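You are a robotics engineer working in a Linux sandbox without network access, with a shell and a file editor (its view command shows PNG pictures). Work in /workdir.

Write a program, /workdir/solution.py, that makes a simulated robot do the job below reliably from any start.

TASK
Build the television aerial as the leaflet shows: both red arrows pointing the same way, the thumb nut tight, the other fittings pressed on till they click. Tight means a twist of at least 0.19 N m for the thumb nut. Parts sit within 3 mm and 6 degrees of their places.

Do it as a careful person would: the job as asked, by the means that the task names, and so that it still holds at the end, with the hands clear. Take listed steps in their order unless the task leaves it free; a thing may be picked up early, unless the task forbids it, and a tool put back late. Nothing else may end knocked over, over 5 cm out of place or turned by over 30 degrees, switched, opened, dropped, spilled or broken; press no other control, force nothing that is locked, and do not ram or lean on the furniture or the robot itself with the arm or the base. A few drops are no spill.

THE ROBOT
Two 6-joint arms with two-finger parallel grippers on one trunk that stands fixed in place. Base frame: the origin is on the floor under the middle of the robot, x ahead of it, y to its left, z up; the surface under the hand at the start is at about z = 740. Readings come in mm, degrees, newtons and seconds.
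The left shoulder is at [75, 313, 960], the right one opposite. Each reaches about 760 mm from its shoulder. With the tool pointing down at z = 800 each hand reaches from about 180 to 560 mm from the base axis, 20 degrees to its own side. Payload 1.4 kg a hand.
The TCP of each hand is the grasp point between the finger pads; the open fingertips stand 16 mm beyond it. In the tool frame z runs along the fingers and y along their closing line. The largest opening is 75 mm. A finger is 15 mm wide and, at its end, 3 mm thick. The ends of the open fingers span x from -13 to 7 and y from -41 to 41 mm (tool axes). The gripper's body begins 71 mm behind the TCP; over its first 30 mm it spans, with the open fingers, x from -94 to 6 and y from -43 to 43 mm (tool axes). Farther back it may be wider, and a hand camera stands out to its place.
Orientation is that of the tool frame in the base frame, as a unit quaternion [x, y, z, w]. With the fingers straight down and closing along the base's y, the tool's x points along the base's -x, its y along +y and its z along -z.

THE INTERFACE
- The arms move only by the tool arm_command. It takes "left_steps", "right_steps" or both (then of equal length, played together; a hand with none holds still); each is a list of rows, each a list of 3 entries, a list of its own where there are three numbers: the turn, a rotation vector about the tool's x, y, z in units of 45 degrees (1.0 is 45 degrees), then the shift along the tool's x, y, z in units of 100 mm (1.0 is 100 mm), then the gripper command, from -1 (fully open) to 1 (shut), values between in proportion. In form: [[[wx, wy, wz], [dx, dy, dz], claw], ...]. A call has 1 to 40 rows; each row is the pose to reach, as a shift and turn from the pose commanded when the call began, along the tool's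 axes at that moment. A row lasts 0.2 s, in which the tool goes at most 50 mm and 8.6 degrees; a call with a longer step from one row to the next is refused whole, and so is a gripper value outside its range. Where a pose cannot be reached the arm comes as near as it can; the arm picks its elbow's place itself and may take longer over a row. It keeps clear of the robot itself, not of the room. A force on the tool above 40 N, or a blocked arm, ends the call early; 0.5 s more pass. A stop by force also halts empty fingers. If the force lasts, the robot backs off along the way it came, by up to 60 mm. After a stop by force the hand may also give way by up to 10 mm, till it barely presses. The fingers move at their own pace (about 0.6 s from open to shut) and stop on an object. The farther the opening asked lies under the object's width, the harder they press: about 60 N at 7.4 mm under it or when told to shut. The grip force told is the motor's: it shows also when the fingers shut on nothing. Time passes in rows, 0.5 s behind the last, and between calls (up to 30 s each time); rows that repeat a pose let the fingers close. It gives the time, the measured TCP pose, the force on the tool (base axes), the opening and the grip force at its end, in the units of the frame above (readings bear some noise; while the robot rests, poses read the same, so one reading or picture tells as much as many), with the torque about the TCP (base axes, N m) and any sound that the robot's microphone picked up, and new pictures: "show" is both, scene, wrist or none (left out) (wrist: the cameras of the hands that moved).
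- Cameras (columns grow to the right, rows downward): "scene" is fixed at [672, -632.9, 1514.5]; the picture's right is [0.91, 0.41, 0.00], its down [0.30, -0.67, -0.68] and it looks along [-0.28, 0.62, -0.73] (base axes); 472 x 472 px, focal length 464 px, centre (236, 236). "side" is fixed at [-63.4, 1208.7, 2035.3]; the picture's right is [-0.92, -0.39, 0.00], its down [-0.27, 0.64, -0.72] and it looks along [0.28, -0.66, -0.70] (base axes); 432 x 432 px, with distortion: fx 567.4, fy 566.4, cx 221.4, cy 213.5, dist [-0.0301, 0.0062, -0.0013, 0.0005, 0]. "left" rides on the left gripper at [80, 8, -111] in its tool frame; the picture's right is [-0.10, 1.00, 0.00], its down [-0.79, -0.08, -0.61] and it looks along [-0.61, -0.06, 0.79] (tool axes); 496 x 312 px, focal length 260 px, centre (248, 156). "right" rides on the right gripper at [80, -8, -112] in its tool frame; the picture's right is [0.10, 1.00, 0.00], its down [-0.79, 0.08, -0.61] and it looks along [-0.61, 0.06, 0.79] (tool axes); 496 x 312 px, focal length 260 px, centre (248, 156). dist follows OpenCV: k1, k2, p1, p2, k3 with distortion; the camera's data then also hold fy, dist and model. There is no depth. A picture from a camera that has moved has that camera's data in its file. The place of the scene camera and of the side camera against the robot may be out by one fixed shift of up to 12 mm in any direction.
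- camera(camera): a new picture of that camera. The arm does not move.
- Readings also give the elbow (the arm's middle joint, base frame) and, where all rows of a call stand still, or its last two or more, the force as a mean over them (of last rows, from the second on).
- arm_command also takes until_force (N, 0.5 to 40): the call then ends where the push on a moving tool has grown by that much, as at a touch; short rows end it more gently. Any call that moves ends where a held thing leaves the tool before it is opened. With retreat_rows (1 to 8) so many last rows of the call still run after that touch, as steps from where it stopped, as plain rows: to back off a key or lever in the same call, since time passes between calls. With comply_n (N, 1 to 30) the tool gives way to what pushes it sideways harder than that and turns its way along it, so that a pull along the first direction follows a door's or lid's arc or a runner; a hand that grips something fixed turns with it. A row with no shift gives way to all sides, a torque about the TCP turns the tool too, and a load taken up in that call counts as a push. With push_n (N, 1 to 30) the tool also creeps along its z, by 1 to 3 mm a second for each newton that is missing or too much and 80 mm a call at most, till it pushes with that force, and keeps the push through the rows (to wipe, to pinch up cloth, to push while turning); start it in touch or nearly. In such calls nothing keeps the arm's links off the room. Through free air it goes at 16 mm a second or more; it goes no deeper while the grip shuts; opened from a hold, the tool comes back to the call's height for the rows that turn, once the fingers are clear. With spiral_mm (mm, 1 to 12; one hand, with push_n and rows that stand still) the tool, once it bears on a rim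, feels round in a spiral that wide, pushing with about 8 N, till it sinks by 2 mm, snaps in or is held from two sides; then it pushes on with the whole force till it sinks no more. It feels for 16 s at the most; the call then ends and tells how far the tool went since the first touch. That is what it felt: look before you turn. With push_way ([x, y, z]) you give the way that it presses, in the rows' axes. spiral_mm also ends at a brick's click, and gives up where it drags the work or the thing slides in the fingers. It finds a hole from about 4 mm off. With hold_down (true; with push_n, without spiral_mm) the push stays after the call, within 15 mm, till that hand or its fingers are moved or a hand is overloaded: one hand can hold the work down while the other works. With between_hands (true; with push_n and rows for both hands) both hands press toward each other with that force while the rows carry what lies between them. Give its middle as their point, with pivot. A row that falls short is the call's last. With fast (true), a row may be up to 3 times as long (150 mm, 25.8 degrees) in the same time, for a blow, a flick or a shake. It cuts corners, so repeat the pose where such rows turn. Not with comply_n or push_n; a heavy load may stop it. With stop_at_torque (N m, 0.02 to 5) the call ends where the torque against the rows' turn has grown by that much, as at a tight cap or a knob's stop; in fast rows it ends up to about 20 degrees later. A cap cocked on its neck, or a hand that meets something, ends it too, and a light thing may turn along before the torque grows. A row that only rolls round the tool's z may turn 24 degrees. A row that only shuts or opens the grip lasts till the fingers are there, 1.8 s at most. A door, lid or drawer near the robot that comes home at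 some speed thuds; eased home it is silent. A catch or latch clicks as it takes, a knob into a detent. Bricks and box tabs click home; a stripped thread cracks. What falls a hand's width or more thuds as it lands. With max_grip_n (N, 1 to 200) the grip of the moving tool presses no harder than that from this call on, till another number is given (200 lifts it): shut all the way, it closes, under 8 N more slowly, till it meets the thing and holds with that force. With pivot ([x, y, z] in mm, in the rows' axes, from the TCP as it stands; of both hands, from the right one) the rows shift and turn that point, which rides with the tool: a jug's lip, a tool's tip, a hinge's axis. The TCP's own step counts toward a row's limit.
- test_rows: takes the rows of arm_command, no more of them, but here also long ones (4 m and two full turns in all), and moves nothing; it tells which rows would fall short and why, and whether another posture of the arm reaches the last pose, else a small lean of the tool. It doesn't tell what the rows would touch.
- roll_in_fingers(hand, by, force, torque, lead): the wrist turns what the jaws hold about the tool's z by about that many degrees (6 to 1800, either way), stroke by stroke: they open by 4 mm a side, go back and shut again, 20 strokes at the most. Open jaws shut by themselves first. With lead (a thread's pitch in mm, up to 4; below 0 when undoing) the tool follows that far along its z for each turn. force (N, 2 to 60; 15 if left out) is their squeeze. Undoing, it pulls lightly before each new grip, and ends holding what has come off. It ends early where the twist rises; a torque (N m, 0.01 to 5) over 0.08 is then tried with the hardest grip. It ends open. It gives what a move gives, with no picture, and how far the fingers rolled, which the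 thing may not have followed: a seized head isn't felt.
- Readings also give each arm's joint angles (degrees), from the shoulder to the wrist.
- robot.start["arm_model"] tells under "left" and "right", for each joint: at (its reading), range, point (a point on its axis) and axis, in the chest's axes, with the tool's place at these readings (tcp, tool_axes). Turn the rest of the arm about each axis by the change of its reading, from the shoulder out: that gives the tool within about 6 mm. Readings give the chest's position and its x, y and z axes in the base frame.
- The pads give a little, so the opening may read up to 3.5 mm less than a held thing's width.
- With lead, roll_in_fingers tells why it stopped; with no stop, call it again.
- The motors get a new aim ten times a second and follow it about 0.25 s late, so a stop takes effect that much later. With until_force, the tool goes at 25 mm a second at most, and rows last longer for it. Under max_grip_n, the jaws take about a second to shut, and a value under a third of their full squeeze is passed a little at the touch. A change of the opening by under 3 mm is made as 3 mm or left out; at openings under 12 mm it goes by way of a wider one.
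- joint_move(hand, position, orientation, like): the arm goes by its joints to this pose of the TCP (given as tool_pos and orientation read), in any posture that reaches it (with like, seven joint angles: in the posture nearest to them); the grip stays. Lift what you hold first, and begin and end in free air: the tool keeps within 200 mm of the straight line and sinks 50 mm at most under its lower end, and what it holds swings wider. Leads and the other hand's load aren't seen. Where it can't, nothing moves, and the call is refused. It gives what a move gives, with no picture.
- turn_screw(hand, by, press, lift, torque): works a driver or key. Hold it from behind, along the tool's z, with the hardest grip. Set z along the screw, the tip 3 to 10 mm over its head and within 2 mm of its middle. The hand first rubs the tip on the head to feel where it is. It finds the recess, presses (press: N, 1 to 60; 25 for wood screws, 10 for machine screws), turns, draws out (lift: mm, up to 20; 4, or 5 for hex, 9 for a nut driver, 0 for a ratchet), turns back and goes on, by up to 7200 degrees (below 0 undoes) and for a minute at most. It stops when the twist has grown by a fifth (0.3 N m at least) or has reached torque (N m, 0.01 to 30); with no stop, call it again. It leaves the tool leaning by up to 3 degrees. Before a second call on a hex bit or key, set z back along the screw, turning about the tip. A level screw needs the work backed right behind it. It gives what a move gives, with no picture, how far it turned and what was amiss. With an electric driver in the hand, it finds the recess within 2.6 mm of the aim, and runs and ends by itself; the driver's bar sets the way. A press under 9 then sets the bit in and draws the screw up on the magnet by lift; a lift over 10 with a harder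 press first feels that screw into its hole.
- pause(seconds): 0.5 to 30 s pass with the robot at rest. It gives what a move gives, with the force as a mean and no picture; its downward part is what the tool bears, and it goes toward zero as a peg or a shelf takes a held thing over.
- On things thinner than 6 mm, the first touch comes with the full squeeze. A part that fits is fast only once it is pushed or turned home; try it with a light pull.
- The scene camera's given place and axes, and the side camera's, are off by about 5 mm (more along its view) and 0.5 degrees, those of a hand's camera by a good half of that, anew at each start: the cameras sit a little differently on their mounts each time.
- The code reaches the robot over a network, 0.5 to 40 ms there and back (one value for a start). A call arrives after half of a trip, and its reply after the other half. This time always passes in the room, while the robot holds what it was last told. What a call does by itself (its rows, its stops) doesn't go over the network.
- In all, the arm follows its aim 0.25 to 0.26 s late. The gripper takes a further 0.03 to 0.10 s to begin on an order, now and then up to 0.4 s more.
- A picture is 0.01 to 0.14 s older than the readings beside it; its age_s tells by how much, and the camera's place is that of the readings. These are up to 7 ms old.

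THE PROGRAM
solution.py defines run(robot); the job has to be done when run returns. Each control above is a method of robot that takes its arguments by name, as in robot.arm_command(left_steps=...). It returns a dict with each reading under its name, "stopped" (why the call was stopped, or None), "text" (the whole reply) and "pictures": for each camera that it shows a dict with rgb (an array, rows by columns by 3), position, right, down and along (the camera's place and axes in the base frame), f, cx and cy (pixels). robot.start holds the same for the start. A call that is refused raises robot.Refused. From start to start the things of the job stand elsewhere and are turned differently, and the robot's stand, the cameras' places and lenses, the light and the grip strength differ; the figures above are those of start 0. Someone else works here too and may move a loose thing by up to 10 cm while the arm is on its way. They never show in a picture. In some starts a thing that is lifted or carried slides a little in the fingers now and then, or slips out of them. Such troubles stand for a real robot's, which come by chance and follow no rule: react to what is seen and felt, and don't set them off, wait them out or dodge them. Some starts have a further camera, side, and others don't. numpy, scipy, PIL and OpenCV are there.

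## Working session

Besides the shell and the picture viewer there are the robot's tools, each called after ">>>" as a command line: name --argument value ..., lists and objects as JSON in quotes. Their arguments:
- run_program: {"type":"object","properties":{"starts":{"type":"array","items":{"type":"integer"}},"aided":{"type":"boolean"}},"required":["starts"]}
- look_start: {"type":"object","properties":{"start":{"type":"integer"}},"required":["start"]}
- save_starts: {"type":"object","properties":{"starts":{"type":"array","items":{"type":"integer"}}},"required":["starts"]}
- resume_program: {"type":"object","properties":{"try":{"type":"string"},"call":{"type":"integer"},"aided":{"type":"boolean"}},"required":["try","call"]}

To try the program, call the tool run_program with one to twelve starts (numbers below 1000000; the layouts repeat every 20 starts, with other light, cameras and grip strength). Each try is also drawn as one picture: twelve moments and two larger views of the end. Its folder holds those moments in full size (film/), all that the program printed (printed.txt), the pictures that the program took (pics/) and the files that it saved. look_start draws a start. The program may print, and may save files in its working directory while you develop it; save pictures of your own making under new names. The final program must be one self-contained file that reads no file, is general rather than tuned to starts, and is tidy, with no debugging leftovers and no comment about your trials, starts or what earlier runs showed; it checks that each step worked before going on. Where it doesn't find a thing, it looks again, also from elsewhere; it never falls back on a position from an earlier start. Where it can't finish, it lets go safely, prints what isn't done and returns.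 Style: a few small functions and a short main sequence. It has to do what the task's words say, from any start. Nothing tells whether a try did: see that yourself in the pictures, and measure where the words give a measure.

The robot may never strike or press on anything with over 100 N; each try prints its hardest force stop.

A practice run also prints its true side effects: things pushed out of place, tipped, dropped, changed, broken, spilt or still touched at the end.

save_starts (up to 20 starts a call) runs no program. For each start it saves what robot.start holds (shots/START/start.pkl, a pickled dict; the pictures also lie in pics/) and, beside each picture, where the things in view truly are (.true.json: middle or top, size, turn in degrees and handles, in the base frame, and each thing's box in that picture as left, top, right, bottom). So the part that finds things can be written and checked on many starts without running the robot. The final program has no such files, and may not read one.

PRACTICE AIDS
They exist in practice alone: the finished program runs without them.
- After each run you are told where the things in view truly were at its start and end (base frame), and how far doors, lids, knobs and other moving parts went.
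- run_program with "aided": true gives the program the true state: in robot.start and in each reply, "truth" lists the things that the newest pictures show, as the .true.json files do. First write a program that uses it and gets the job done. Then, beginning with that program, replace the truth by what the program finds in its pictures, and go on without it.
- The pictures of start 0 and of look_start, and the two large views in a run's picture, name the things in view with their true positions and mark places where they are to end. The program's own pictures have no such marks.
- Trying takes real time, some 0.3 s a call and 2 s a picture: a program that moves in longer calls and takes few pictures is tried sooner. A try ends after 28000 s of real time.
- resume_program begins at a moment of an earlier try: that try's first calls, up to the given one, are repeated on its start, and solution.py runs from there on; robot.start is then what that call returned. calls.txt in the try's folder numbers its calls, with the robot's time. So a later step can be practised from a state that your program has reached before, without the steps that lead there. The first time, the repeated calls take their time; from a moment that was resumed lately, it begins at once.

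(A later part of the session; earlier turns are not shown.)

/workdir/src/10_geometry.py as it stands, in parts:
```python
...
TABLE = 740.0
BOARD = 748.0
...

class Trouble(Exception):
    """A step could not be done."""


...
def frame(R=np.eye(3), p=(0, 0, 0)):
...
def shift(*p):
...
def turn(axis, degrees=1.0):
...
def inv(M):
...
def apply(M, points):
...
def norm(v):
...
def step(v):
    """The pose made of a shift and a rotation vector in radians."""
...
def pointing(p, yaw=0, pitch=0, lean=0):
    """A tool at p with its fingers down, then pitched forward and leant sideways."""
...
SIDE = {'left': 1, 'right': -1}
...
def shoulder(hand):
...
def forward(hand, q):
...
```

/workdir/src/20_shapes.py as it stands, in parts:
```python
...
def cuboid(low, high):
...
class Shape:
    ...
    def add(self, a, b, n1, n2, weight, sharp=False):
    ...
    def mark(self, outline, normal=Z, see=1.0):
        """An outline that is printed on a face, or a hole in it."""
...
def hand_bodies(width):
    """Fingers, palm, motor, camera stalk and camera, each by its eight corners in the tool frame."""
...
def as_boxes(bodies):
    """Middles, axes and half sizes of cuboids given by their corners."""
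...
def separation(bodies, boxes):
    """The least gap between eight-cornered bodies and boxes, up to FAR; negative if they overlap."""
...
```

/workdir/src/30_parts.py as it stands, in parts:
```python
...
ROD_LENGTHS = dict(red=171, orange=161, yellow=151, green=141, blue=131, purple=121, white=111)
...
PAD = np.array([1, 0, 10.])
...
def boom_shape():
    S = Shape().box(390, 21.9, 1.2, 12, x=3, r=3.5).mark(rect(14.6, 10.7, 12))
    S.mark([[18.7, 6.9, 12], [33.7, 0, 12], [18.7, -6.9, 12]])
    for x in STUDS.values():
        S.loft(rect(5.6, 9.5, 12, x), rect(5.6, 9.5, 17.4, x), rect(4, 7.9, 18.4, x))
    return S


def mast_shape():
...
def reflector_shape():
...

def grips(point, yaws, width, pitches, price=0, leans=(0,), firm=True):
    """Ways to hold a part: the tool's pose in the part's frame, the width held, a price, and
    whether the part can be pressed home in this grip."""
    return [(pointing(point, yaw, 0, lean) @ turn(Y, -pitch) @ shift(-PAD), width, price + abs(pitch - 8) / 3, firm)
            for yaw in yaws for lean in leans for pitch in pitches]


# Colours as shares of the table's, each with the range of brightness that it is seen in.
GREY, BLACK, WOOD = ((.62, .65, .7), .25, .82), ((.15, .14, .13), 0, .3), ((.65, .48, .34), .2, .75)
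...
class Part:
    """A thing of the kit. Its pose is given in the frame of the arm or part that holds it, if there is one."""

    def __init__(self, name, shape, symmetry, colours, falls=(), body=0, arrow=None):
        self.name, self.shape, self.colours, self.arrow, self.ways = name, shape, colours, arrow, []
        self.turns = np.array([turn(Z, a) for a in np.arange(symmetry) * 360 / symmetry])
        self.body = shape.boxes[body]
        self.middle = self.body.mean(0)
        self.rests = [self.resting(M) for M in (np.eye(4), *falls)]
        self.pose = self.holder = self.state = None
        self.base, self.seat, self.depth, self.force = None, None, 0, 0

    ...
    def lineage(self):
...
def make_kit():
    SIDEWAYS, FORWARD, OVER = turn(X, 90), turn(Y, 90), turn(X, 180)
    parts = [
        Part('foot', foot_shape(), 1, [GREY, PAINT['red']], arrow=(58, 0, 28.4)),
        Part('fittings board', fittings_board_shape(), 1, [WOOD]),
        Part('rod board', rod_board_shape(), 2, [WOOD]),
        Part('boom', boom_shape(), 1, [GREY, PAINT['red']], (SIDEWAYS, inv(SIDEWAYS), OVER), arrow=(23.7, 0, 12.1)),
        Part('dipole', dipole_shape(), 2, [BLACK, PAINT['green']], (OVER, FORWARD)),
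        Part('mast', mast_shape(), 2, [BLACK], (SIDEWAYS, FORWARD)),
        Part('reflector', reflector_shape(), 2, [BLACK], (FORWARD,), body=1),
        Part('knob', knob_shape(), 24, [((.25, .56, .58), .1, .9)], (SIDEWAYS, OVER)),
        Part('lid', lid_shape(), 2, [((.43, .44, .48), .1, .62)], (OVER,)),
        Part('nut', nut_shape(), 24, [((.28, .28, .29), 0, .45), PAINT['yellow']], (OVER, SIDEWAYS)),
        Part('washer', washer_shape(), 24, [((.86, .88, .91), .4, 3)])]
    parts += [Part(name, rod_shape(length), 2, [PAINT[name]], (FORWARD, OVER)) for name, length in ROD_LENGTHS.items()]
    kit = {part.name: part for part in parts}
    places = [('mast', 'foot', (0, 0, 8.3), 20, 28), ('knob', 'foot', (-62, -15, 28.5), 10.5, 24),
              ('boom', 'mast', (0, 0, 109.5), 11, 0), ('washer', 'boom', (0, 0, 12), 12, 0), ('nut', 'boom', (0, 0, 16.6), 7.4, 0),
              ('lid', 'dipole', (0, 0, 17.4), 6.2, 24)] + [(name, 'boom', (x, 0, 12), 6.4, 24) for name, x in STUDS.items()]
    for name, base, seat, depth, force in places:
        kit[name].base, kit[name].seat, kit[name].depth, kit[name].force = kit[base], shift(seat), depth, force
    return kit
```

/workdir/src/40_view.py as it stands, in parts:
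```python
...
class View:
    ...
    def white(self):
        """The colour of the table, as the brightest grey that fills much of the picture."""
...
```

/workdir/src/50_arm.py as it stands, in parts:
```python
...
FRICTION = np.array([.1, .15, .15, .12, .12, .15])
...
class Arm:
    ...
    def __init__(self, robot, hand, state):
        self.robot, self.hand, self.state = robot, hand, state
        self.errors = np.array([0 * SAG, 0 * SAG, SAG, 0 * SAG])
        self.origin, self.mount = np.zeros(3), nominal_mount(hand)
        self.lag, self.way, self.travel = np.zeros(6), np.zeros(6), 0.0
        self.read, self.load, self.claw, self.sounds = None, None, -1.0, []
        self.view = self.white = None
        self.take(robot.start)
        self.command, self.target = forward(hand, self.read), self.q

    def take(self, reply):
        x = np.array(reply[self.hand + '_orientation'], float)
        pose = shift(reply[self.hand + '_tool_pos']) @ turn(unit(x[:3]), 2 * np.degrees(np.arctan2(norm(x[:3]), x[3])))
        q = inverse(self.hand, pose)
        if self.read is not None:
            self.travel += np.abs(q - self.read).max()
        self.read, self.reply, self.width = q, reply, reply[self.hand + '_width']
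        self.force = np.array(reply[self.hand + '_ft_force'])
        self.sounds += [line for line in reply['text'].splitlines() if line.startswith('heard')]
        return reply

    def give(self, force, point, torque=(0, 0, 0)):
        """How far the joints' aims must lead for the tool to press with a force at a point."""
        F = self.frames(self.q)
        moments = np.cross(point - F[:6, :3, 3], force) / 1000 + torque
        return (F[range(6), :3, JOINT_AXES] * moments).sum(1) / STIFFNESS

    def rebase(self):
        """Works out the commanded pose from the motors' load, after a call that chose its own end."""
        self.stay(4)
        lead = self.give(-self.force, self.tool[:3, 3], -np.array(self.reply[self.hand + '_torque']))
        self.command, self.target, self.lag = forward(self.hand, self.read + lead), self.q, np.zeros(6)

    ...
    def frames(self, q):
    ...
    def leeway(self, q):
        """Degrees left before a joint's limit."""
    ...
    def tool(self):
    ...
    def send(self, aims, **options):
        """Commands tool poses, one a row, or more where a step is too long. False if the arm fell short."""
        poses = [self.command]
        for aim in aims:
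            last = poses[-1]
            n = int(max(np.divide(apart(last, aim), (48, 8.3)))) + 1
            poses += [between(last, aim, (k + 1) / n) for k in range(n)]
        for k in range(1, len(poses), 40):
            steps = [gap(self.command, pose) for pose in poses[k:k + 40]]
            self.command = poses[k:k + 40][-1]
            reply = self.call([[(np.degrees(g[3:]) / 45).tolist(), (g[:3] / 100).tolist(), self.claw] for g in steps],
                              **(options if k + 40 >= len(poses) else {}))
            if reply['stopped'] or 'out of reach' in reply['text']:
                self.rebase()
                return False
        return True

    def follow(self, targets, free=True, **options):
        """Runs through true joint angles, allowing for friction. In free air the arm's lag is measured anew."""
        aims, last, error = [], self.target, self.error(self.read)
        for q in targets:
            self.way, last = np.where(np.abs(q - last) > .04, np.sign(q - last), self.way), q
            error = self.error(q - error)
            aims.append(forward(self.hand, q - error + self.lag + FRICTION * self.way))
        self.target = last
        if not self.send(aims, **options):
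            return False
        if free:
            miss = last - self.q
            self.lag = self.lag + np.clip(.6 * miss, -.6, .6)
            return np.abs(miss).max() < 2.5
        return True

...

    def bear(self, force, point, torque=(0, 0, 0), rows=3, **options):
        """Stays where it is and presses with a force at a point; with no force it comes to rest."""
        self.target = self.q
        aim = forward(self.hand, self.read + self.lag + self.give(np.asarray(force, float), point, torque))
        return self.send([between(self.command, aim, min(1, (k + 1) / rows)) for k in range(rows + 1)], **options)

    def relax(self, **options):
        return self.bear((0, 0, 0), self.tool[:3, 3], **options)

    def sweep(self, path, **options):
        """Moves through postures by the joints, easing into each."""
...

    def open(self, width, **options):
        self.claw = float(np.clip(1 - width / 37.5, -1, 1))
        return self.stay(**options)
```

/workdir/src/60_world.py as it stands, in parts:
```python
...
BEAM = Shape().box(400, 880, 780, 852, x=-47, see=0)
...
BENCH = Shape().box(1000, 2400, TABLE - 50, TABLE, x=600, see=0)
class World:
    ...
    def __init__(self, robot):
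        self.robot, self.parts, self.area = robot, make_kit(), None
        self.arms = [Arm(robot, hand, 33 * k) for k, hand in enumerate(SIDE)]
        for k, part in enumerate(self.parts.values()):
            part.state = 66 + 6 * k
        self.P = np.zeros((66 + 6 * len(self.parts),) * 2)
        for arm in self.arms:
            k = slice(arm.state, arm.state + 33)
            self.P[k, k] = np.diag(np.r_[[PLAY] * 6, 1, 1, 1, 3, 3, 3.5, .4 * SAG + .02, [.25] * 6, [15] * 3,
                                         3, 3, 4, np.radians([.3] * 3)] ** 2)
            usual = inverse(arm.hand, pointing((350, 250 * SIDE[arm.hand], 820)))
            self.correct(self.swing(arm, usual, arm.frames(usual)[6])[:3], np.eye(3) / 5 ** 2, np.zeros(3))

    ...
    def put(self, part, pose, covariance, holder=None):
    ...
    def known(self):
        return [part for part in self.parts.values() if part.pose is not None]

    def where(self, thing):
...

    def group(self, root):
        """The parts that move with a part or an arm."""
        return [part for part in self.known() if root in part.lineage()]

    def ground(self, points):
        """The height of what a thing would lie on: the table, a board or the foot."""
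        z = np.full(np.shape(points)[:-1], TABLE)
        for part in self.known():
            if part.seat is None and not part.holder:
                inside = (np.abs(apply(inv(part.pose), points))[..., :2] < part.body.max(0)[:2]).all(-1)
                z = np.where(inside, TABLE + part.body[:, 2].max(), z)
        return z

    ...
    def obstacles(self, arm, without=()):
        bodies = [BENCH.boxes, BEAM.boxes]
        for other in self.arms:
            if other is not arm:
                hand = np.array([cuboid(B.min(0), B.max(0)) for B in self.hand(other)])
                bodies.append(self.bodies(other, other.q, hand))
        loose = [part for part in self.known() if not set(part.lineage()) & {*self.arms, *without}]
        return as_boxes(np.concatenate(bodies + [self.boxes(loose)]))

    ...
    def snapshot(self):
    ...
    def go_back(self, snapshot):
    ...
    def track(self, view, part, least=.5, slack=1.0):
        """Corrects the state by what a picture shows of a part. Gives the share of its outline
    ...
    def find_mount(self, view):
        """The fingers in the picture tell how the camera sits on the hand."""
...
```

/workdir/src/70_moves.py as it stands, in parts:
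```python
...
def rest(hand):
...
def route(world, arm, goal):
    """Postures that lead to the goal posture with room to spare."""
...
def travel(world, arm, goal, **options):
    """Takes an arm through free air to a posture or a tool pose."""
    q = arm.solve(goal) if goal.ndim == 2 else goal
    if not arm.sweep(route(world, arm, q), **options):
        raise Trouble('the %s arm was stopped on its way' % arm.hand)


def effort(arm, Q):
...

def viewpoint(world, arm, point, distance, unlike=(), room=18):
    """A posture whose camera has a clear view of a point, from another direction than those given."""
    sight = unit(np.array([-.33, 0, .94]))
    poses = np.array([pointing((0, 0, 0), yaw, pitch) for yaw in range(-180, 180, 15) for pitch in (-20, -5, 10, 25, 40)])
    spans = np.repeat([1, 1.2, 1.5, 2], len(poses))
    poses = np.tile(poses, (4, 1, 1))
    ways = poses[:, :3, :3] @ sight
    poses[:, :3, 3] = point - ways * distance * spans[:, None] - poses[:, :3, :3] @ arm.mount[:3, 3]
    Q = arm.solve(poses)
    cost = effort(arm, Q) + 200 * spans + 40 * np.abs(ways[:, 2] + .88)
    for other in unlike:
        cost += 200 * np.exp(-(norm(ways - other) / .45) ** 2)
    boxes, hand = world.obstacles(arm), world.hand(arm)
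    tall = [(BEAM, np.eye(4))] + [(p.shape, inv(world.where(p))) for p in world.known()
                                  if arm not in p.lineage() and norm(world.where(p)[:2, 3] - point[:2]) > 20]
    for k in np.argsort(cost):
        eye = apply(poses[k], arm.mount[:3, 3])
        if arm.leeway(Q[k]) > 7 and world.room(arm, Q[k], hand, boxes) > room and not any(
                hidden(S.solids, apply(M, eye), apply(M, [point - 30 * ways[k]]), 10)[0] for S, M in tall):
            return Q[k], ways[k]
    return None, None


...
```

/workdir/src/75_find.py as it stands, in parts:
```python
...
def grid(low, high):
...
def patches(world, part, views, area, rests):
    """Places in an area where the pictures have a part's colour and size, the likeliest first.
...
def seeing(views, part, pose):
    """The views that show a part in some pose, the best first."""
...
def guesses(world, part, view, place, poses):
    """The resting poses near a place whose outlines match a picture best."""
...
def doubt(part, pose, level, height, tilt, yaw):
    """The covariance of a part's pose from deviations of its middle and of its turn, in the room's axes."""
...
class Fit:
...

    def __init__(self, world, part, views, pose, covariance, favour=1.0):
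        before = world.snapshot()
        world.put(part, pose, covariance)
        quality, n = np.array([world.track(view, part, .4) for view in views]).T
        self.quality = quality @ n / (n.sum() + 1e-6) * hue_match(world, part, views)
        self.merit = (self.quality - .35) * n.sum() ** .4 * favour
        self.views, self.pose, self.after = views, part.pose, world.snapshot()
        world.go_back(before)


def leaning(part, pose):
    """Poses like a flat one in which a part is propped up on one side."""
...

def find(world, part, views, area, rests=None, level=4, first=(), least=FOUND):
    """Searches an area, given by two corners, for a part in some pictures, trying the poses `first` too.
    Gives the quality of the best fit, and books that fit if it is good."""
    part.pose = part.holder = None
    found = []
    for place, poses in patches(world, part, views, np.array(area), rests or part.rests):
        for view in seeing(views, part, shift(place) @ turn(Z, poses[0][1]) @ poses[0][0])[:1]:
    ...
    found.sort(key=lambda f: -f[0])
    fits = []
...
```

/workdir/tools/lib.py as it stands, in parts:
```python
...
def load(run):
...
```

View /workdir/v/a.png

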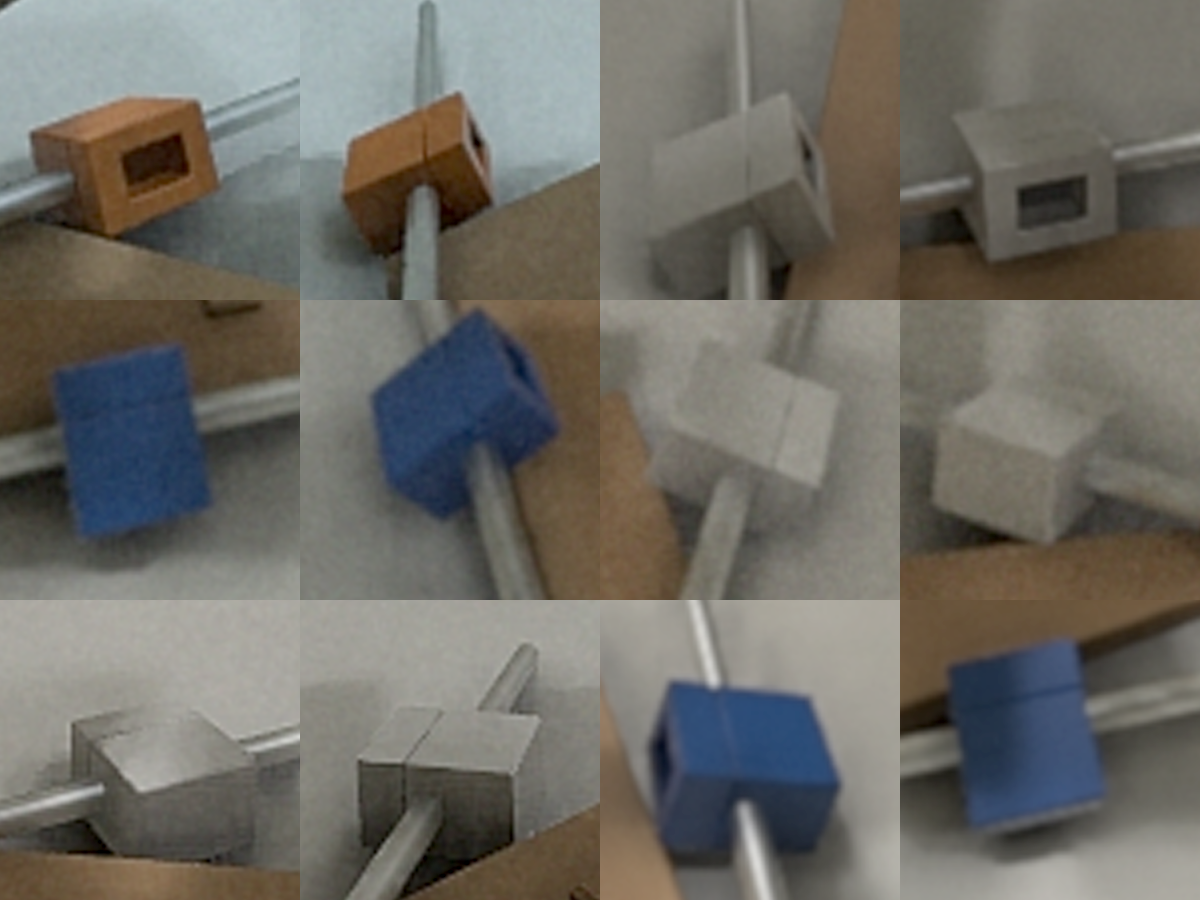

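```bash
cd /workdir && python - <<'E'
import re
def sub(f,a,b,n=1):
    s=open(f).read(); assert a in s,(f,a); open(f,'w').write(s.replace(a,b,n))
open('/workdir/tools/ed.py','w').write('''def sub(f,a,b,n=1):
    import glob
    f=glob.glob('/workdir/src/%s*.py'%f)[0] if not f.endswith('.py') else f
    s=open(f).read(); assert a in s,(f,a); open(f,'w').write(s.replace(a,b,n))
def cut(f,a,b,new):
    import glob
    f=glob.glob('/workdir/src/%s*.py'%f)[0] if not f.endswith('.py') else f
    s=open(f).read(); i=s.index(a); j=s.index(b,i+1) if b else len(s); open(f,'w').write(s[:i]+new+s[j:])
''')
exec(open('/workdir/tools/ed.py').read())
sub('10','''class Trouble(Exception):
    """A step could not be done."""
''','''class Trouble(Exception):
    """Something didn't go as it should."""
''')
sub('30',"    S.mark([[18.7,","    S.box(386, 20, 0, 1.2, x=3, see=0).mark([[18.7,")
cut('30','def grips(','# Colours','''def grips(point, yaw, width, pitches, price=0, short=0):
    """Ways to hold a part by a point: the tool's pose in the part's frame, the width held and a price."""
    return [(pointing(point, yaw, pitch) @ shift(-PAD - short * Z), width, price) for pitch in pitches]


def ways_to_hold(name):
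    across, along, every, upright = 0, 90, range(-170, 181, 10), range(-30, 61, 10)
    if name in ROD_LENGTHS:
        corners = [a * s for a in (0, 15, 30, 40, 48, 57, 123, 132, 140, 150, 165) for s in (1, -1)][1:]
        return grips((0, 0, 13), along, 14, upright) + grips((0, 0, 13), across, 20, corners, 25, 9.6)
    return dict(
        boom=[way for yaw in (0, 180) for way in grips((0, 0, 8.5), yaw, 22, (-10, 0, 10, 20))
              + grips((0, 0, 10), yaw, 22, (-20, 30, 40), 5)],
        mast=grips((0, 0, 92), across, 15.6, every) + grips((0, 0, 92), along, 24.6, every)
        + grips((0, 0, 96), across, 15.6, every, 12, 3) + grips((0, 0, 60), across, 15.6, every, 8)
        + grips((0, 0, 60), along, 24.6, every, 8),
        dipole=grips((0, 0, 11), along, 35.6, upright),
        reflector=grips((0, 0, 82), along, 9.6, upright) + grips((0, 0, 90), across, 15, upright)
        + grips((0, 0, 90), across, 15, every, 20, 2),
        lid=grips((0, 0, 12.5), along, 35.7, range(-20, 41, 10)) + grips((0, 0, 12.5), across, 47.8, range(-20, 41, 10)),
        washer=grips((0, 0, 6.6), across, 25, [0]) + grips((0, 0, 7.4), across, 25, (-8, 8), 6)
        + grips((0, 0, 8), across, 25, [16], 14) + grips((0, 0, 8.3), across, 25, [25], 30),
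        nut=grips((0, 0, 10), across, 26.3, range(-10, 31, 10)) + grips((0, 0, 9), across, 26.3, every, 20, 2),
        knob=grips((0, 0, 10.5), across, 22, range(-30, 41, 10)) + grips((0, 0, 8), across, 22, every, 10, 2)).get(name, [])


''')
sub('30',"def __init__(self, name, shape, symmetry, colours, falls=(), body=0, arrow=None):\n        self.name, self.shape, self.colours, self.arrow, self.ways = name, shape, colours, arrow, []",
"def __init__(self, name, shape, symmetry, colours, falls=(), body=0, arrow=None, tip=0, home=None):\n        self.name, self.shape, self.colours, self.arrow = name, shape, colours, arrow\n        self.ways, self.tip, self.home = ways_to_hold(name), tip, home")
sub('30',"self.pose = self.holder = self.state = None","self.pose = self.holder = self.state = self.last = None")
sub('30',"(OVER, FORWARD)),\n        Part('mast', mast_shape(), 2, [BLACK], (SIDEWAYS, FORWARD)),\n        Part('reflector', reflector_shape(), 2, [BLACK], (FORWARD,), body=1),",
"(OVER, FORWARD), home=shift(40, 0, 7.5)),\n        Part('mast', mast_shape(), 2, [BLACK], (SIDEWAYS, FORWARD), home=shift(-55, 80.3, 7.5) @ turn(Z, 90)),\n        Part('reflector', reflector_shape(), 2, [BLACK], (FORWARD,), body=1, home=shift(120, 0, 7.5)),")
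sub('30',"(SIDEWAYS, OVER)),\n        Part('lid'","(SIDEWAYS, OVER), tip=20),\n        Part('lid'")
sub('30',"(OVER, SIDEWAYS)),","(OVER, SIDEWAYS), tip=20),")
sub('30',"(FORWARD, OVER)) for name, length in ROD_LENGTHS.items()]","(FORWARD, OVER), tip=15)\n              for name, length in ROD_LENGTHS.items()]")
# arm
sub('50','''    def give(self, force, point, torque=(0, 0, 0)):
        """How far the joints' aims must lead for the tool to press with a force at a point."""
        F = self.frames(self.q)
        moments = np.cross(point - F[:6, :3, 3], force) / 1000 + torque''','''    def give(self, q, force, point=(0, 0, 0), torque=(0, 0, 0)):
        """How far the joints' aims must lead for the tool to press with a force at a point of its frame."""
        F = self.frames(q)
        moments = np.cross(apply(F[6], point) - F[:6, :3, 3], force) / 1000 + torque''')
sub('50',"lead = self.give(-self.force, self.tool[:3, 3], -np.array(self.reply[self.hand + '_torque']))","lead = self.give(self.q, -self.force, torque=-self.torque)")
sub('50',"self.force = np.array(reply[self.hand + '_ft_force'])","self.force, self.torque = np.array(reply[self.hand + '_ft_force']), np.array(reply[self.hand + '_torque'])")
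sub('50','def follow(self, targets, free=True, **options):','def follow(self, targets, free=True, push=(0, 0, 0), point=(0, 0, 0), **options):')
sub('50',"aims.append(forward(self.hand, q - error + self.lag + FRICTION * self.way))","aims.append(forward(self.hand, q - error + self.lag + FRICTION * self.way + self.give(q, push, point)))")
sub('50',"def bear(self, force, point, torque=(0, 0, 0), rows=3, **options):","def bear(self, force, point=(0, 0, 0), torque=(0, 0, 0), rows=3, **options):")
sub('50',"self.give(np.asarray(force, float), point, torque))","self.give(self.q, force, point, torque))")
sub('50',"self.bear((0, 0, 0), self.tool[:3, 3], **options)","self.bear((0, 0, 0), **options)")
sub('50',"""                self.rebase()
                return False
        return True
""","""                self.rebase()
                break
        else:
            return True
        if self.load and self.width < self.held - 5:
            raise Trouble('the %s has slipped out of the fingers' % self.load.name)
        return False
""")
sub('50',"self.view = self.white = None","self.view = self.white = self.held = None")
sub('50',"""    def open(self, width, **options):
        self.claw = float(np.clip(1 - width / 37.5, -1, 1))
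""","""    def set_opening(self, width):
        self.claw = float(np.clip(1 - width / 37.5, -1, 1))

    def open(self, width, **options):
        self.set_opening(width)
""")
# world
sub('60',"return [part for part in self.parts.values() if part.pose is not None]","""return [part for part in self.parts.values()
                if all(link.pose is not None for link in part.lineage() if isinstance(link, Part))]""")
sub('60',"""        for part in self.known():
            part.pose = part.pose @ step(""","""        for part in self.known():
            part.pose = part.pose @ step(""")
sub('60',"bodies = [BENCH.boxes, BEAM.boxes]","bodies = [BENCH.boxes, BEAM.boxes, self.fence]")
sub('60',"self.robot, self.parts, self.area = robot, make_kit(), None","self.robot, self.parts, self.area, self.fence = robot, make_kit(), None, np.zeros((0, 8, 3))")
sub('60',"""    def group(self, root):""","""    def middle(self, part):
        return apply(self.where(part), part.middle)

    def forget(self, part):
        if part.pose is not None:
            part.last = self.middle(part)
        part.pose = part.holder = None

    def group(self, root):""")
# moves
sub('70','''    """Takes an arm through free air to a posture or a tool pose."""
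''','''    """Takes an arm through free air to a posture or a tool pose, with the other arm out of the way."""
    for other in world.arms:
        if other is not arm and np.abs(other.q - rest(other.hand)).max() > 12:
            other.sweep(route(world, other, rest(other.hand)))
''')
sub('70',"def viewpoint(world, arm, point, distance, unlike=(), room=18):\n    \"\"\"A posture whose camera has a clear view of a point, from another direction than those given.\"\"\"","def viewpoint(world, arm, point, distance, unlike, facing, room):\n    \"\"\"A posture whose camera has a clear view of a point: from another direction than those\n    in `unlike`, and as much along the line `facing` as may be. Gives its price too.\"\"\"")
sub('70',"cost = effort(arm, Q) + 200 * spans + 40 * np.abs(ways[:, 2] + .88)","cost = effort(arm, Q) + 200 * spans + 40 * np.abs(ways[:, 2] + .88) - 300 * np.minimum(np.abs(ways @ facing), .6)")
cut('70',"            return Q[k], ways[k]",None,'''            return cost[k] + norm(point - shoulder(arm.hand)) / 2, arm, Q[k], ways[k]
    return np.inf, arm, None, None


def look_at(world, point, distance, unlike, arms=None, facing=0 * Z, room=20):
    """Takes a picture of a point, if it can be seen; its direction is added to the list `unlike`."""
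    _, arm, q, way = min((viewpoint(world, arm, point, distance, unlike, facing, room) for arm in arms or world.arms),
                         key=lambda option: option[0])
    if q is None:
        return None
    travel(world, arm, q, show=True)
    unlike.append(way)
    return picture(world, arm)


def picture(world, arm):
    """The newest picture of a hand's camera, tied to the big things in it."""
    view = world.picture(arm)
    for part in world.known():
        if part.seat is None:
            world.track(view, part, .58)
    return view
''')
cut('75',"def find(world",None,'''def twins(part, pose):
    """Poses in which a part looks much the same, but for its hole."""
    return [pose @ shift(part.middle) @ turn(Y, 180) @ shift(-part.middle)] if part.tip or part.name == 'lid' else []


def find(world, part, views, area, rests=None, level=4, first=(), least=FOUND):
    """Searches an area, given by two corners, for a part in some pictures, trying the poses `first` too.
    Books the best fit and gives it, if it is good."""
    def ranked(more):
        return sorted(fits + more, key=lambda fit: -fit.merit * (fit.quality > least))

    world.forget(part)
    found, fits = [], []
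    for place, poses in patches(world, part, views, np.array(area), rests or part.rests):
        for view in seeing(views, part, shift(place) @ turn(Z, poses[0][1]) @ poses[0][0])[:1]:
            found += guesses(world, part, view, place, poses)
    found.sort(key=lambda f: -f[0])
    for pose in [*first] + [pose for score, pose in found[:8] if score > .55 * found[0][0]]:
        shown = views if len(views) < 4 else seeing(views, part, pose)[:3]
        if shown:
            fits = ranked([Fit(world, part, shown, pose, (level, .7, .7, 3), 1 + .05 * pose[2, 2])])
    if not fits:
        return None
    if part.tip and fits[0].quality < .85:
        fits = ranked([Fit(world, part, fit.views, pose, (level, 3, 10, 6), .9)
                       for fit in fits[:3] for pose in leaning(part, fit.pose)])
    best = fits[0]
    fits = ranked([Fit(world, part, best.views, pose, best.sigmas, best.favour - .1 * best.pose[2, 2])
                   for pose in twins(part, best.pose)])
    best = fits[0]
    best.lead = min([best.merit / max(fit.merit, .01) for fit in fits if fit.pose[:3, 2] @ best.pose[:3, 2] < .7] + [2])
    if best.quality < least:
        return None
    world.go_back(best.after)
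    return best
''')
sub('75',"def __init__(self, world, part, views, pose, covariance, favour=1.0):","def __init__(self, world, part, views, pose, sigmas, favour):")
sub('75',"world.put(part, pose, covariance)\n        quality","world.put(part, pose, doubt(part, pose, *sigmas))\n        quality")
sub('75',"self.views, self.pose, self.after = views, part.pose, world.snapshot()","self.views, self.sigmas, self.favour, self.pose, self.after = views, sigmas, favour, part.pose, world.snapshot()")
E
cat > src/77_search.py <<'E'


# ---------------------------------------------------------------- looking round

SURVEY = ((250, 450, -18), (250, 280, -18), (255, 100, -18), (390, 100, 0), (410, 280, 0), (410, 450, 0))
BOARDS = {'fittings board': -1, 'rod board': 1}


def extent(world, parts, margin=0):
    corners = world.boxes(parts).reshape(-1, 3)[:, :2]
    return np.array([corners.min(0) - margin, corners.max(0) + margin])


def overview(world):
    """Pictures of the whole table from above."""
    views = []
    for arm in world.arms:
        world.find_mount(world.picture(arm))
    for arm in world.arms:
        for x, y, pitch in SURVEY:
            travel(world, arm, pointing((x, y * SIDE[arm.hand], 950), 0, pitch), show=True)
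            views.append(world.picture(arm))
            world.find_mount(views[-1])
        arm.white = np.median([view.white() for view in views if view.arm is arm], 0)
    return views


def find_landmarks(world, views):
    """Finds the foot and the two boards, which also tell how the arms are out of true."""
    foot = world.parts['foot']
    for view in sorted(views, key=lambda view: norm(view.camera[:2, 3] - (400, 0)))[:6]:
        if find(world, foot, [view], ((200, -250), (680, 300)), level=30):
            break
    else:
        locate(world, foot)
    for view in seeing(views, foot, foot.pose):
        world.track(view, foot)
    for name, side in BOARDS.items():
        board, own = world.parts[name], [view for view in views if SIDE[view.arm.hand] == side]
        area = np.sort([(250, 100 * side), (650, 560 * side)], 0)
        if not any(find(world, board, some, area, level=level) for some, level in [(own, 15)] + [([view], 30) for view in own]):
            raise Trouble('the %s was not found' % name)
        for view in views:
            world.track(view, board)
            world.track(view, foot)


def mark_out(world):
    """Notes the part of the table that is sure to be there, and fences off the leaflet behind it."""
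    right, left = (extent(world, [world.parts[name]]) for name in BOARDS)
    world.area = extent(world, [world.parts[name] for name in BOARDS])
    far = world.area[1, 0]
    world.fence = np.array([cuboid((far + 55, right[1, 1] - 30, TABLE), (1100, left[0, 1] + 50, 1100)),
                            cuboid((far + 170, -900, TABLE), (1100, 900, 1100))])


def survey(world):
    """Gets a first idea of where everything is."""
    views = overview(world)
    find_landmarks(world, views)
    mark_out(world)
    fittings, rods = (world.parts[name] for name in BOARDS)
    for part in world.parts.values():
        if part.seat is not None:
            area = (extent(world, [fittings, rods], 30) if part.name == 'boom' else
                    extent(world, [rods], 100) if part.name in ROD_LENGTHS else extent(world, [fittings], 60))
            part.last = np.r_[area.mean(0), BOARD]
            find(world, part, views, area, None if part.tip else part.rests[:1], least=.45,
                 first=[] if part.home is None else [fittings.pose @ part.home])
    for name in ('reflector', 'mast', 'dipole', 'boom'):
        if world.parts[name].pose is None:
            locate(world, world.parts[name])


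def examine(world, part):
    """Looks closely at a part where it is thought to be, from several sides if it isn't plain how it lies."""
    place, size = world.middle(part), norm(part.body - part.middle)[0]
    views, ways, pose, fit = [], [], part.pose, None
    while len(views) < 3:
        lying = part.tip and abs(pose[2, 2]) < .9
        view = look_at(world, place, 160 + .8 * size, ways, [views[0].arm] if views else None,
                       pose[:3, 2] * bool(lying), 25)
        if view is None:
            break
        views.append(view)
        fit = find(world, part, views, (place[:2] - 25, place[:2] + 25), first=[pose], least=.48)
        if fit:
            pose = fit.pose
            if fit.quality > .6 and (fit.lead > 1.12 and len(views) > 1 or pose[2, 2] > .995):
                break
        elif len(views) > 1:
            break
    if not fit:
        world.forget(part)
    return bool(fit)


def locate(world, part):
    """Makes sure of where a part is. If it isn't where it was, looks round, farther and farther."""
    if part.pose is not None and examine(world, part):
        return
    last = np.array([430, 0, TABLE]) if part.last is None else part.last
    spots = np.array([last[:2] + (i * 130, j * 130) for i in range(-4, 5) for j in range(-9, 10)])
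    spots = spots[(spots[:, 0] > 150) & (spots[:, 0] < 720) & (np.abs(spots[:, 1]) < 640)]
    ways = []
    for spot in sorted([last[:2], *spots], key=lambda spot: norm(spot - last[:2])):
        view = look_at(world, np.r_[spot, BOARD], 270, ways if norm(spot - last[:2]) < 1 else [], room=45)
        if view and find(world, part, [view], (spot - 135, spot + 135), least=.45) and examine(world, part):
            return
    raise Trouble('the %s was not found' % part.name)
E
cat > src/80_plan.py <<'E'


# ---------------------------------------------------------------- planning a move

BACK_OFF = 45
LEG = 60
TIPS, REST_OF_HAND = [0, 3], [1, 2, 4, 5, 6, 7, 8, 9]


def strain(arm, G):
    """A price for tool poses that are slanted or near the joints' limits."""
    Q = arm.solve(G)
    spare, slant = arm.leeway(Q), np.degrees(np.arccos(np.clip(-G[..., 2, 2], -1, 1)))
    return np.where(spare < 6, np.inf, np.maximum(0, 22 - spare) * 1.5 + np.maximum(0, 60 - Q[..., 2]) / 2 + slant ** 2 / 150)


def fitting(world, arm, G, width, boxes, rise):
    """The price of the hand's want of room in a pose, and the opening that suits there."""
    Q = arm.solve(np.array([G, G @ shift(0, 0, -BACK_OFF), shift(0, 0, rise) @ G]))
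    if arm.leeway(Q).min() < 4:
        return np.inf, None
    options = [(np.inf, None)]
    for spare in (16, 11, 7):
        hand = hand_bodies(width + spare)
        tips = separation(apply(G, hand[TIPS]), boxes)
        sides = min(separation(apply(G @ shift(0, 0, -4), hand[TIPS]), boxes), tips + 4)
        room = min(world.room(arm, q, hand[REST_OF_HAND], boxes) for q in Q)
        if tips > 0 and room > 2.5:
            options.append((5 * max(0, 4 - sides) + 2 * max(0, 14 - room) + 1.5 * (16 - spare), width + spare))
        if options[-1][0] < 7 or room < -4 or tips < -5:
            break
    return min(options, key=lambda option: option[0])


class Floor:
    """A map of how far each place of the table is from the things on it and from its bounds."""

    def __init__(self, world, boxes, margin=(0, 0)):
        self.low = world.area[0] - 40
        self.points = grid(self.low, world.area[1] + 120)
        inside = (self.points[..., :2] > world.area[0]) & (self.points[..., :2] < world.area[1] + margin)
        free = inside.all(-1).astype('u1')
        for box in boxes:
            cv2.fillConvexPoly(free, cv2.convexHull(np.rint((box[:, 1::-1] - self.low[::-1]) / CELL).astype('i4')), 0)
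        self.map = cv2.distanceTransform(free, cv2.DIST_L2, 5) * CELL - CELL / 2

    def room(self, points):
        k = np.clip(np.rint((points[..., :2] - self.low) / CELL).astype(int), 0, np.subtract(self.map.shape, 1))
        return self.map[k[..., 0], k[..., 1]]


def free_spots(world, part):
    """Places, well apart, where the table or a board is flat and free."""
    boxes = world.boxes([other for other in world.known() if other is not part])
    low = boxes[:, :, 2].max(1) < BOARD + 6
    floor = Floor(world, boxes[~low])
    floor.points[..., 2] = world.ground(floor.points)
    size = min(norm((part.body - part.middle)[0, :2]), 25) + 12
    rough = cv2.morphologyEx(floor.points[..., 2], cv2.MORPH_GRADIENT, np.ones((2 * int(size / CELL) + 1,) * 2)) > 1
    rough |= Floor(world, boxes[low & (boxes[:, :, 2].min(1) > TABLE + 4)]).map < size
    reach = np.min([np.abs(norm(floor.points[..., :2] - shoulder(hand)[:2]) - 330) for hand in SIDE], 0)
    score = np.minimum(floor.map, 70) - reach / 6 - norm(floor.points - world.middle(part)) / 20
    score[rough | (floor.map < size)] = -np.inf
    for _ in range(16):
        spot = floor.points[np.unravel_index(score.argmax(), score.shape)]
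        if score.max() > -np.inf:
            yield spot
        score[norm(floor.points - spot) < 55] = -np.inf


def waystations(world, part):
    """Poses in which a part may be set down to be taken anew."""
    rests = part.rests if abs(world.where(part)[2, 2]) < .9 or world.where(part)[2, 2] < 0 else part.rests[:1]
    return [shift(spot) @ turn(Z, yaw) @ rest for spot in free_spots(world, part) for rest in rests
            for yaw in range(0, 360 // len(part.turns) if abs(rest[2, 2]) > .9 else 360, 30)]


class Leg:
    """One move of a part: the arm, its grip, the openings at both ends and the pose that the part is left in."""

    def __init__(self, arm, grip, width, openings, target, settled):
        self.arm, self.grip, self.width, self.openings = arm, grip, width, openings
        self.target, self.settled = target, settled


class Planner:
    """Finds the cheapest moves that take a part from the first of some poses to the second, by way of the
    others. Prices are kept for taking and leaving, by pose, arm, turn of the part and grip.
    They hold the arm's strain at first; the room for the hand is added where it matters."""

    def __init__(self, world, part, poses):
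        self.world, self.part = world, part
        self.boxes = [world.obstacles(arm, [part]) for arm in world.arms]
        own = as_boxes(part.shape.boxes)
        self.ways = [way for way in part.ways if separation(apply(way[0], hand_bodies(way[1] + 7)[REST_OF_HAND]), own) > 1]
        self.grips = np.array([way[0] for way in self.ways])
        tips = np.array([0, part.tip, -part.tip] if part.tip else [0])
        self.options = np.array([M @ shift(part.middle) @ turn(Y, tip) @ shift(-part.middle) for tip in tips for M in part.turns])
        self.poses = np.array(poses)[:, None] @ self.options
        lowest = (self.poses[:, :, 2, :3] @ part.body.T).min(-1) + self.poses[:, :, 2, 3]
        self.poses[2:, len(part.turns):, 2, 3] += (lowest[:, :1] - lowest)[2:, len(part.turns):]
        G = self.poses[:, :, None] @ self.grips
        clear = (G[..., 2, :3] @ hand_bodies(30)[[2, 6, 9], :].reshape(-1, 3).T).min(-1) + G[..., 2, 3] > TABLE + 3
        prices = np.full((len(poses), len(world.arms)) + G.shape[1:3], np.inf)
        for k, arm in enumerate(world.arms):
            prices[:, k][clear] = strain(arm, G[clear]) + (np.inf if arm.load not in (None, part) else 0)
        tipped = np.repeat(tips != 0, len(part.turns))[:, None]
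        self.prices = np.array([np.where(tipped, np.inf, prices), prices + 15 * tipped])
        self.prices[1, 0] = self.prices[0, 1] = np.inf
        self.prices[1, 1, :, len(part.turns):] = np.inf
        self.openings, self.free = {}, {0, 1}

    def cheapest(self):
        """The cheapest moves by the prices as they stand, as indices of their takings and leavings."""
        take, leave = self.prices.min(3)
        take = take + [way[2] + LEG for way in self.ways]
        onward = [np.where(np.arange(len(take)) == 1, 0, np.inf)]
        for _ in range(4):
            held = (leave + onward[-1][:, None, None]).min(0)
            onward.append(np.minimum(onward[0], (take + held).min((1, 2))))
        pose, steps = 0, []
        while pose != 1 and onward[-1][pose] < np.inf:
            onward.pop()
            ends = leave + onward[-1][:, None, None]
            arm, way = np.unravel_index((take[pose] + ends.min(0)).argmin(), take[pose].shape)
            for side, pose in enumerate((pose, ends[:, arm, way].argmin())):
                steps.append((side, pose, arm, self.prices[side, pose, arm, :, way].argmin(), way))
        return steps

    def check(self, step):
        side, pose, arm, option, way = step
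        if pose not in self.free:
            self.free.add(pose)
            if separation(apply(shift(1.5 * Z) @ self.poses[pose, 0], self.part.shape.boxes), self.boxes[arm]) < 1:
                self.prices[:, pose] = np.inf
                return
        price, self.openings[step] = fitting(self.world, self.world.arms[arm], self.poses[pose, option] @ self.grips[way],
                                             self.ways[way][1], self.boxes[arm], 20 + self.part.depth * (pose < 2))
        self.prices[step] += price

    def solve(self):
        """The first of the cheapest moves and the price of them all."""
        for _ in range(2500):
            steps = self.cheapest()
            if not steps:
                break
            open_steps = [step for step in steps if step not in self.openings]
            if open_steps:
                self.check(min(open_steps, key=lambda step: step[1]))
                continue
            (_, _, arm, turned, way), (_, pose, _, option, _) = steps[:2]
            back = inv(self.options[turned])
            return (Leg(self.world.arms[arm], self.options[turned] @ self.grips[way], self.ways[way][1],
                        [self.openings[step] for step in steps[:2]], self.poses[pose, option] @ back,
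                        None if pose == 1 else self.poses[pose, option % len(self.part.turns)] @ back),
                    sum(self.prices[step] + (self.ways[step[4]][2] + LEG) / 2 for step in steps))
        return None, np.inf


def plan(world, part):
    """The next move of a part on the way to its seat."""
    ends = [world.where(part), world.where(part.base) @ part.seat]
    leg, price = Planner(world, part, ends).solve()
    if price > 2 * LEG + 20:
        leg = Planner(world, part, ends + waystations(world, part)).solve()[0] or leg
    if leg is None:
        raise Trouble('no way was found to move the %s' % part.name)
    return leg
E
rm src/80_hands.py; cat runs/02[34]_start3/printed.txt | grep -v "^ seen" | tail -40 | cut -c1-200
```

```text
                                                                                   ~~~~~~^^^^^
  File "solution.py", line 1133, in fit_on
    pick(w,part,plan); S=enter(w,part,plan,also); push(w,part,S,Fs); release(w,part,plan,S); save(w,name)
                         ~~~~~^^^^^^^^^^^^^^^^^^
  File "solution.py", line 1106, in enter
    travel(w,a,shift(0,0,top+20)@plan.target@inv(part.pose),show=True); snap(w,a,*also,base,part,tag='hover')
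    ~~~~~~^^^^^^^^^^^^^^^^^^^^^^^^^^^^^^^^^^^^^^^^^^^^^^^^^^^^^^^^^^^^
  File "solution.py", line 904, in travel
    raise Trouble('the %s arm was stopped on its way' % arm.hand)
<run_path>.Trouble: the right arm was stopped on its way
RESTORED /workdir/runs/023_start3/state_447.2.pkl dipole
plan reflector right 22 (26, 26) [-1. 37. 88. 55. 20. 88.] [ 18.  35.  62.  63.  -5. -15.]
 closed reflector 9.2 [-0.2 -0.2  1.1] [-0.53  0.55 -0.21  0.02  0.08 -0.04]
 inhand [-0.08 -0.26 -0.83 -0.59  0.    0.08] 9.2 [ 454.66 -330.72  774.3 ] reflector(456 -328 824 y0 t1 z774-873)
 above [-1.09  1.71  9.33  0.13  0.06 -0.22]
 down [-0.82 -0.05  3.56  0.03  0.11 -0.12] [ 1.   0.7 -0.4] []
 low [-0.66 -0.75  0.69 -0.3   0.18 -0.25] [1.4 0.5 0.8] [] reflector(478 -149 920 y123 t1 z870-970) boom(377 2 868 y124 t0 z858-877)
 F 6 [-0.68 -0.08 -0.16 -0.18  0.17 -0.13] [-1.9 -1.3  4.4] []
 F 8 [-0.52  0.32 -0.4  -0.04  0.24 -0.15] [0.3 0.  6.8] []
 F 10 [-0.34  0.2  -0.7  -0.04  0.24 -0.15] [-0.3 -0.3 10. ] []
 F 13 [-1.11  0.79 -1.63  0.13  0.42 -0.19] [ 0.9 -0.8 12.5] []
 F 16 [-1.35  1.25 -2.53  0.16  0.52 -0.21] [-1.2 -1.5 15.2] ['heard: snap']
 rest [-1.18 -0.78 -0.46 -0.37  0.32 -0.28] reflector(478 -149 919 y123 t0 z870-969) boom(377 2 868 y124 t0 z858-877) foot(378 -1 759 y125 t0 z740-779)
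 sits [-0.59 -0.23 -0.53 -0.75 -0.14 -0.55] reflector(477 -149 919 y123 t0 z870-968) []
SAVED reflector 481.4
Traceback (most recent call last):
  File "solution.py", line 1137, in run
    for n in ('reflector','lid','red','orange','green','purple','white'): fit_on(w,n,(6,8,10,13,16,20))
                                                                          ~~~~~~^^^^^^^^^^^^^^^^^^^^^^^
  File "solution.py", line 1130, in fit_on
    part=w.parts[name]; plan=best_plan(w,part,seats(w,part) if targets is None else targets)
                             ~~~~~~~~~^^^^^^^^^^^^^^^^^^^^^^^^^^^^^^^^^^^^^^^^^^^^^^^^^^^^^^
  File "solution.py", line 1126, in best_plan
    P=[p for p in (plan_move(w,a,part,targets,**k) for a in arms or w.arms) if p]; p=min(P,key=lambda p:p.cost)
                                                                                     ~~~^^^^^^^^^^^^^^^^^^^^^^^
ValueError: min() iterable argument is empty
```

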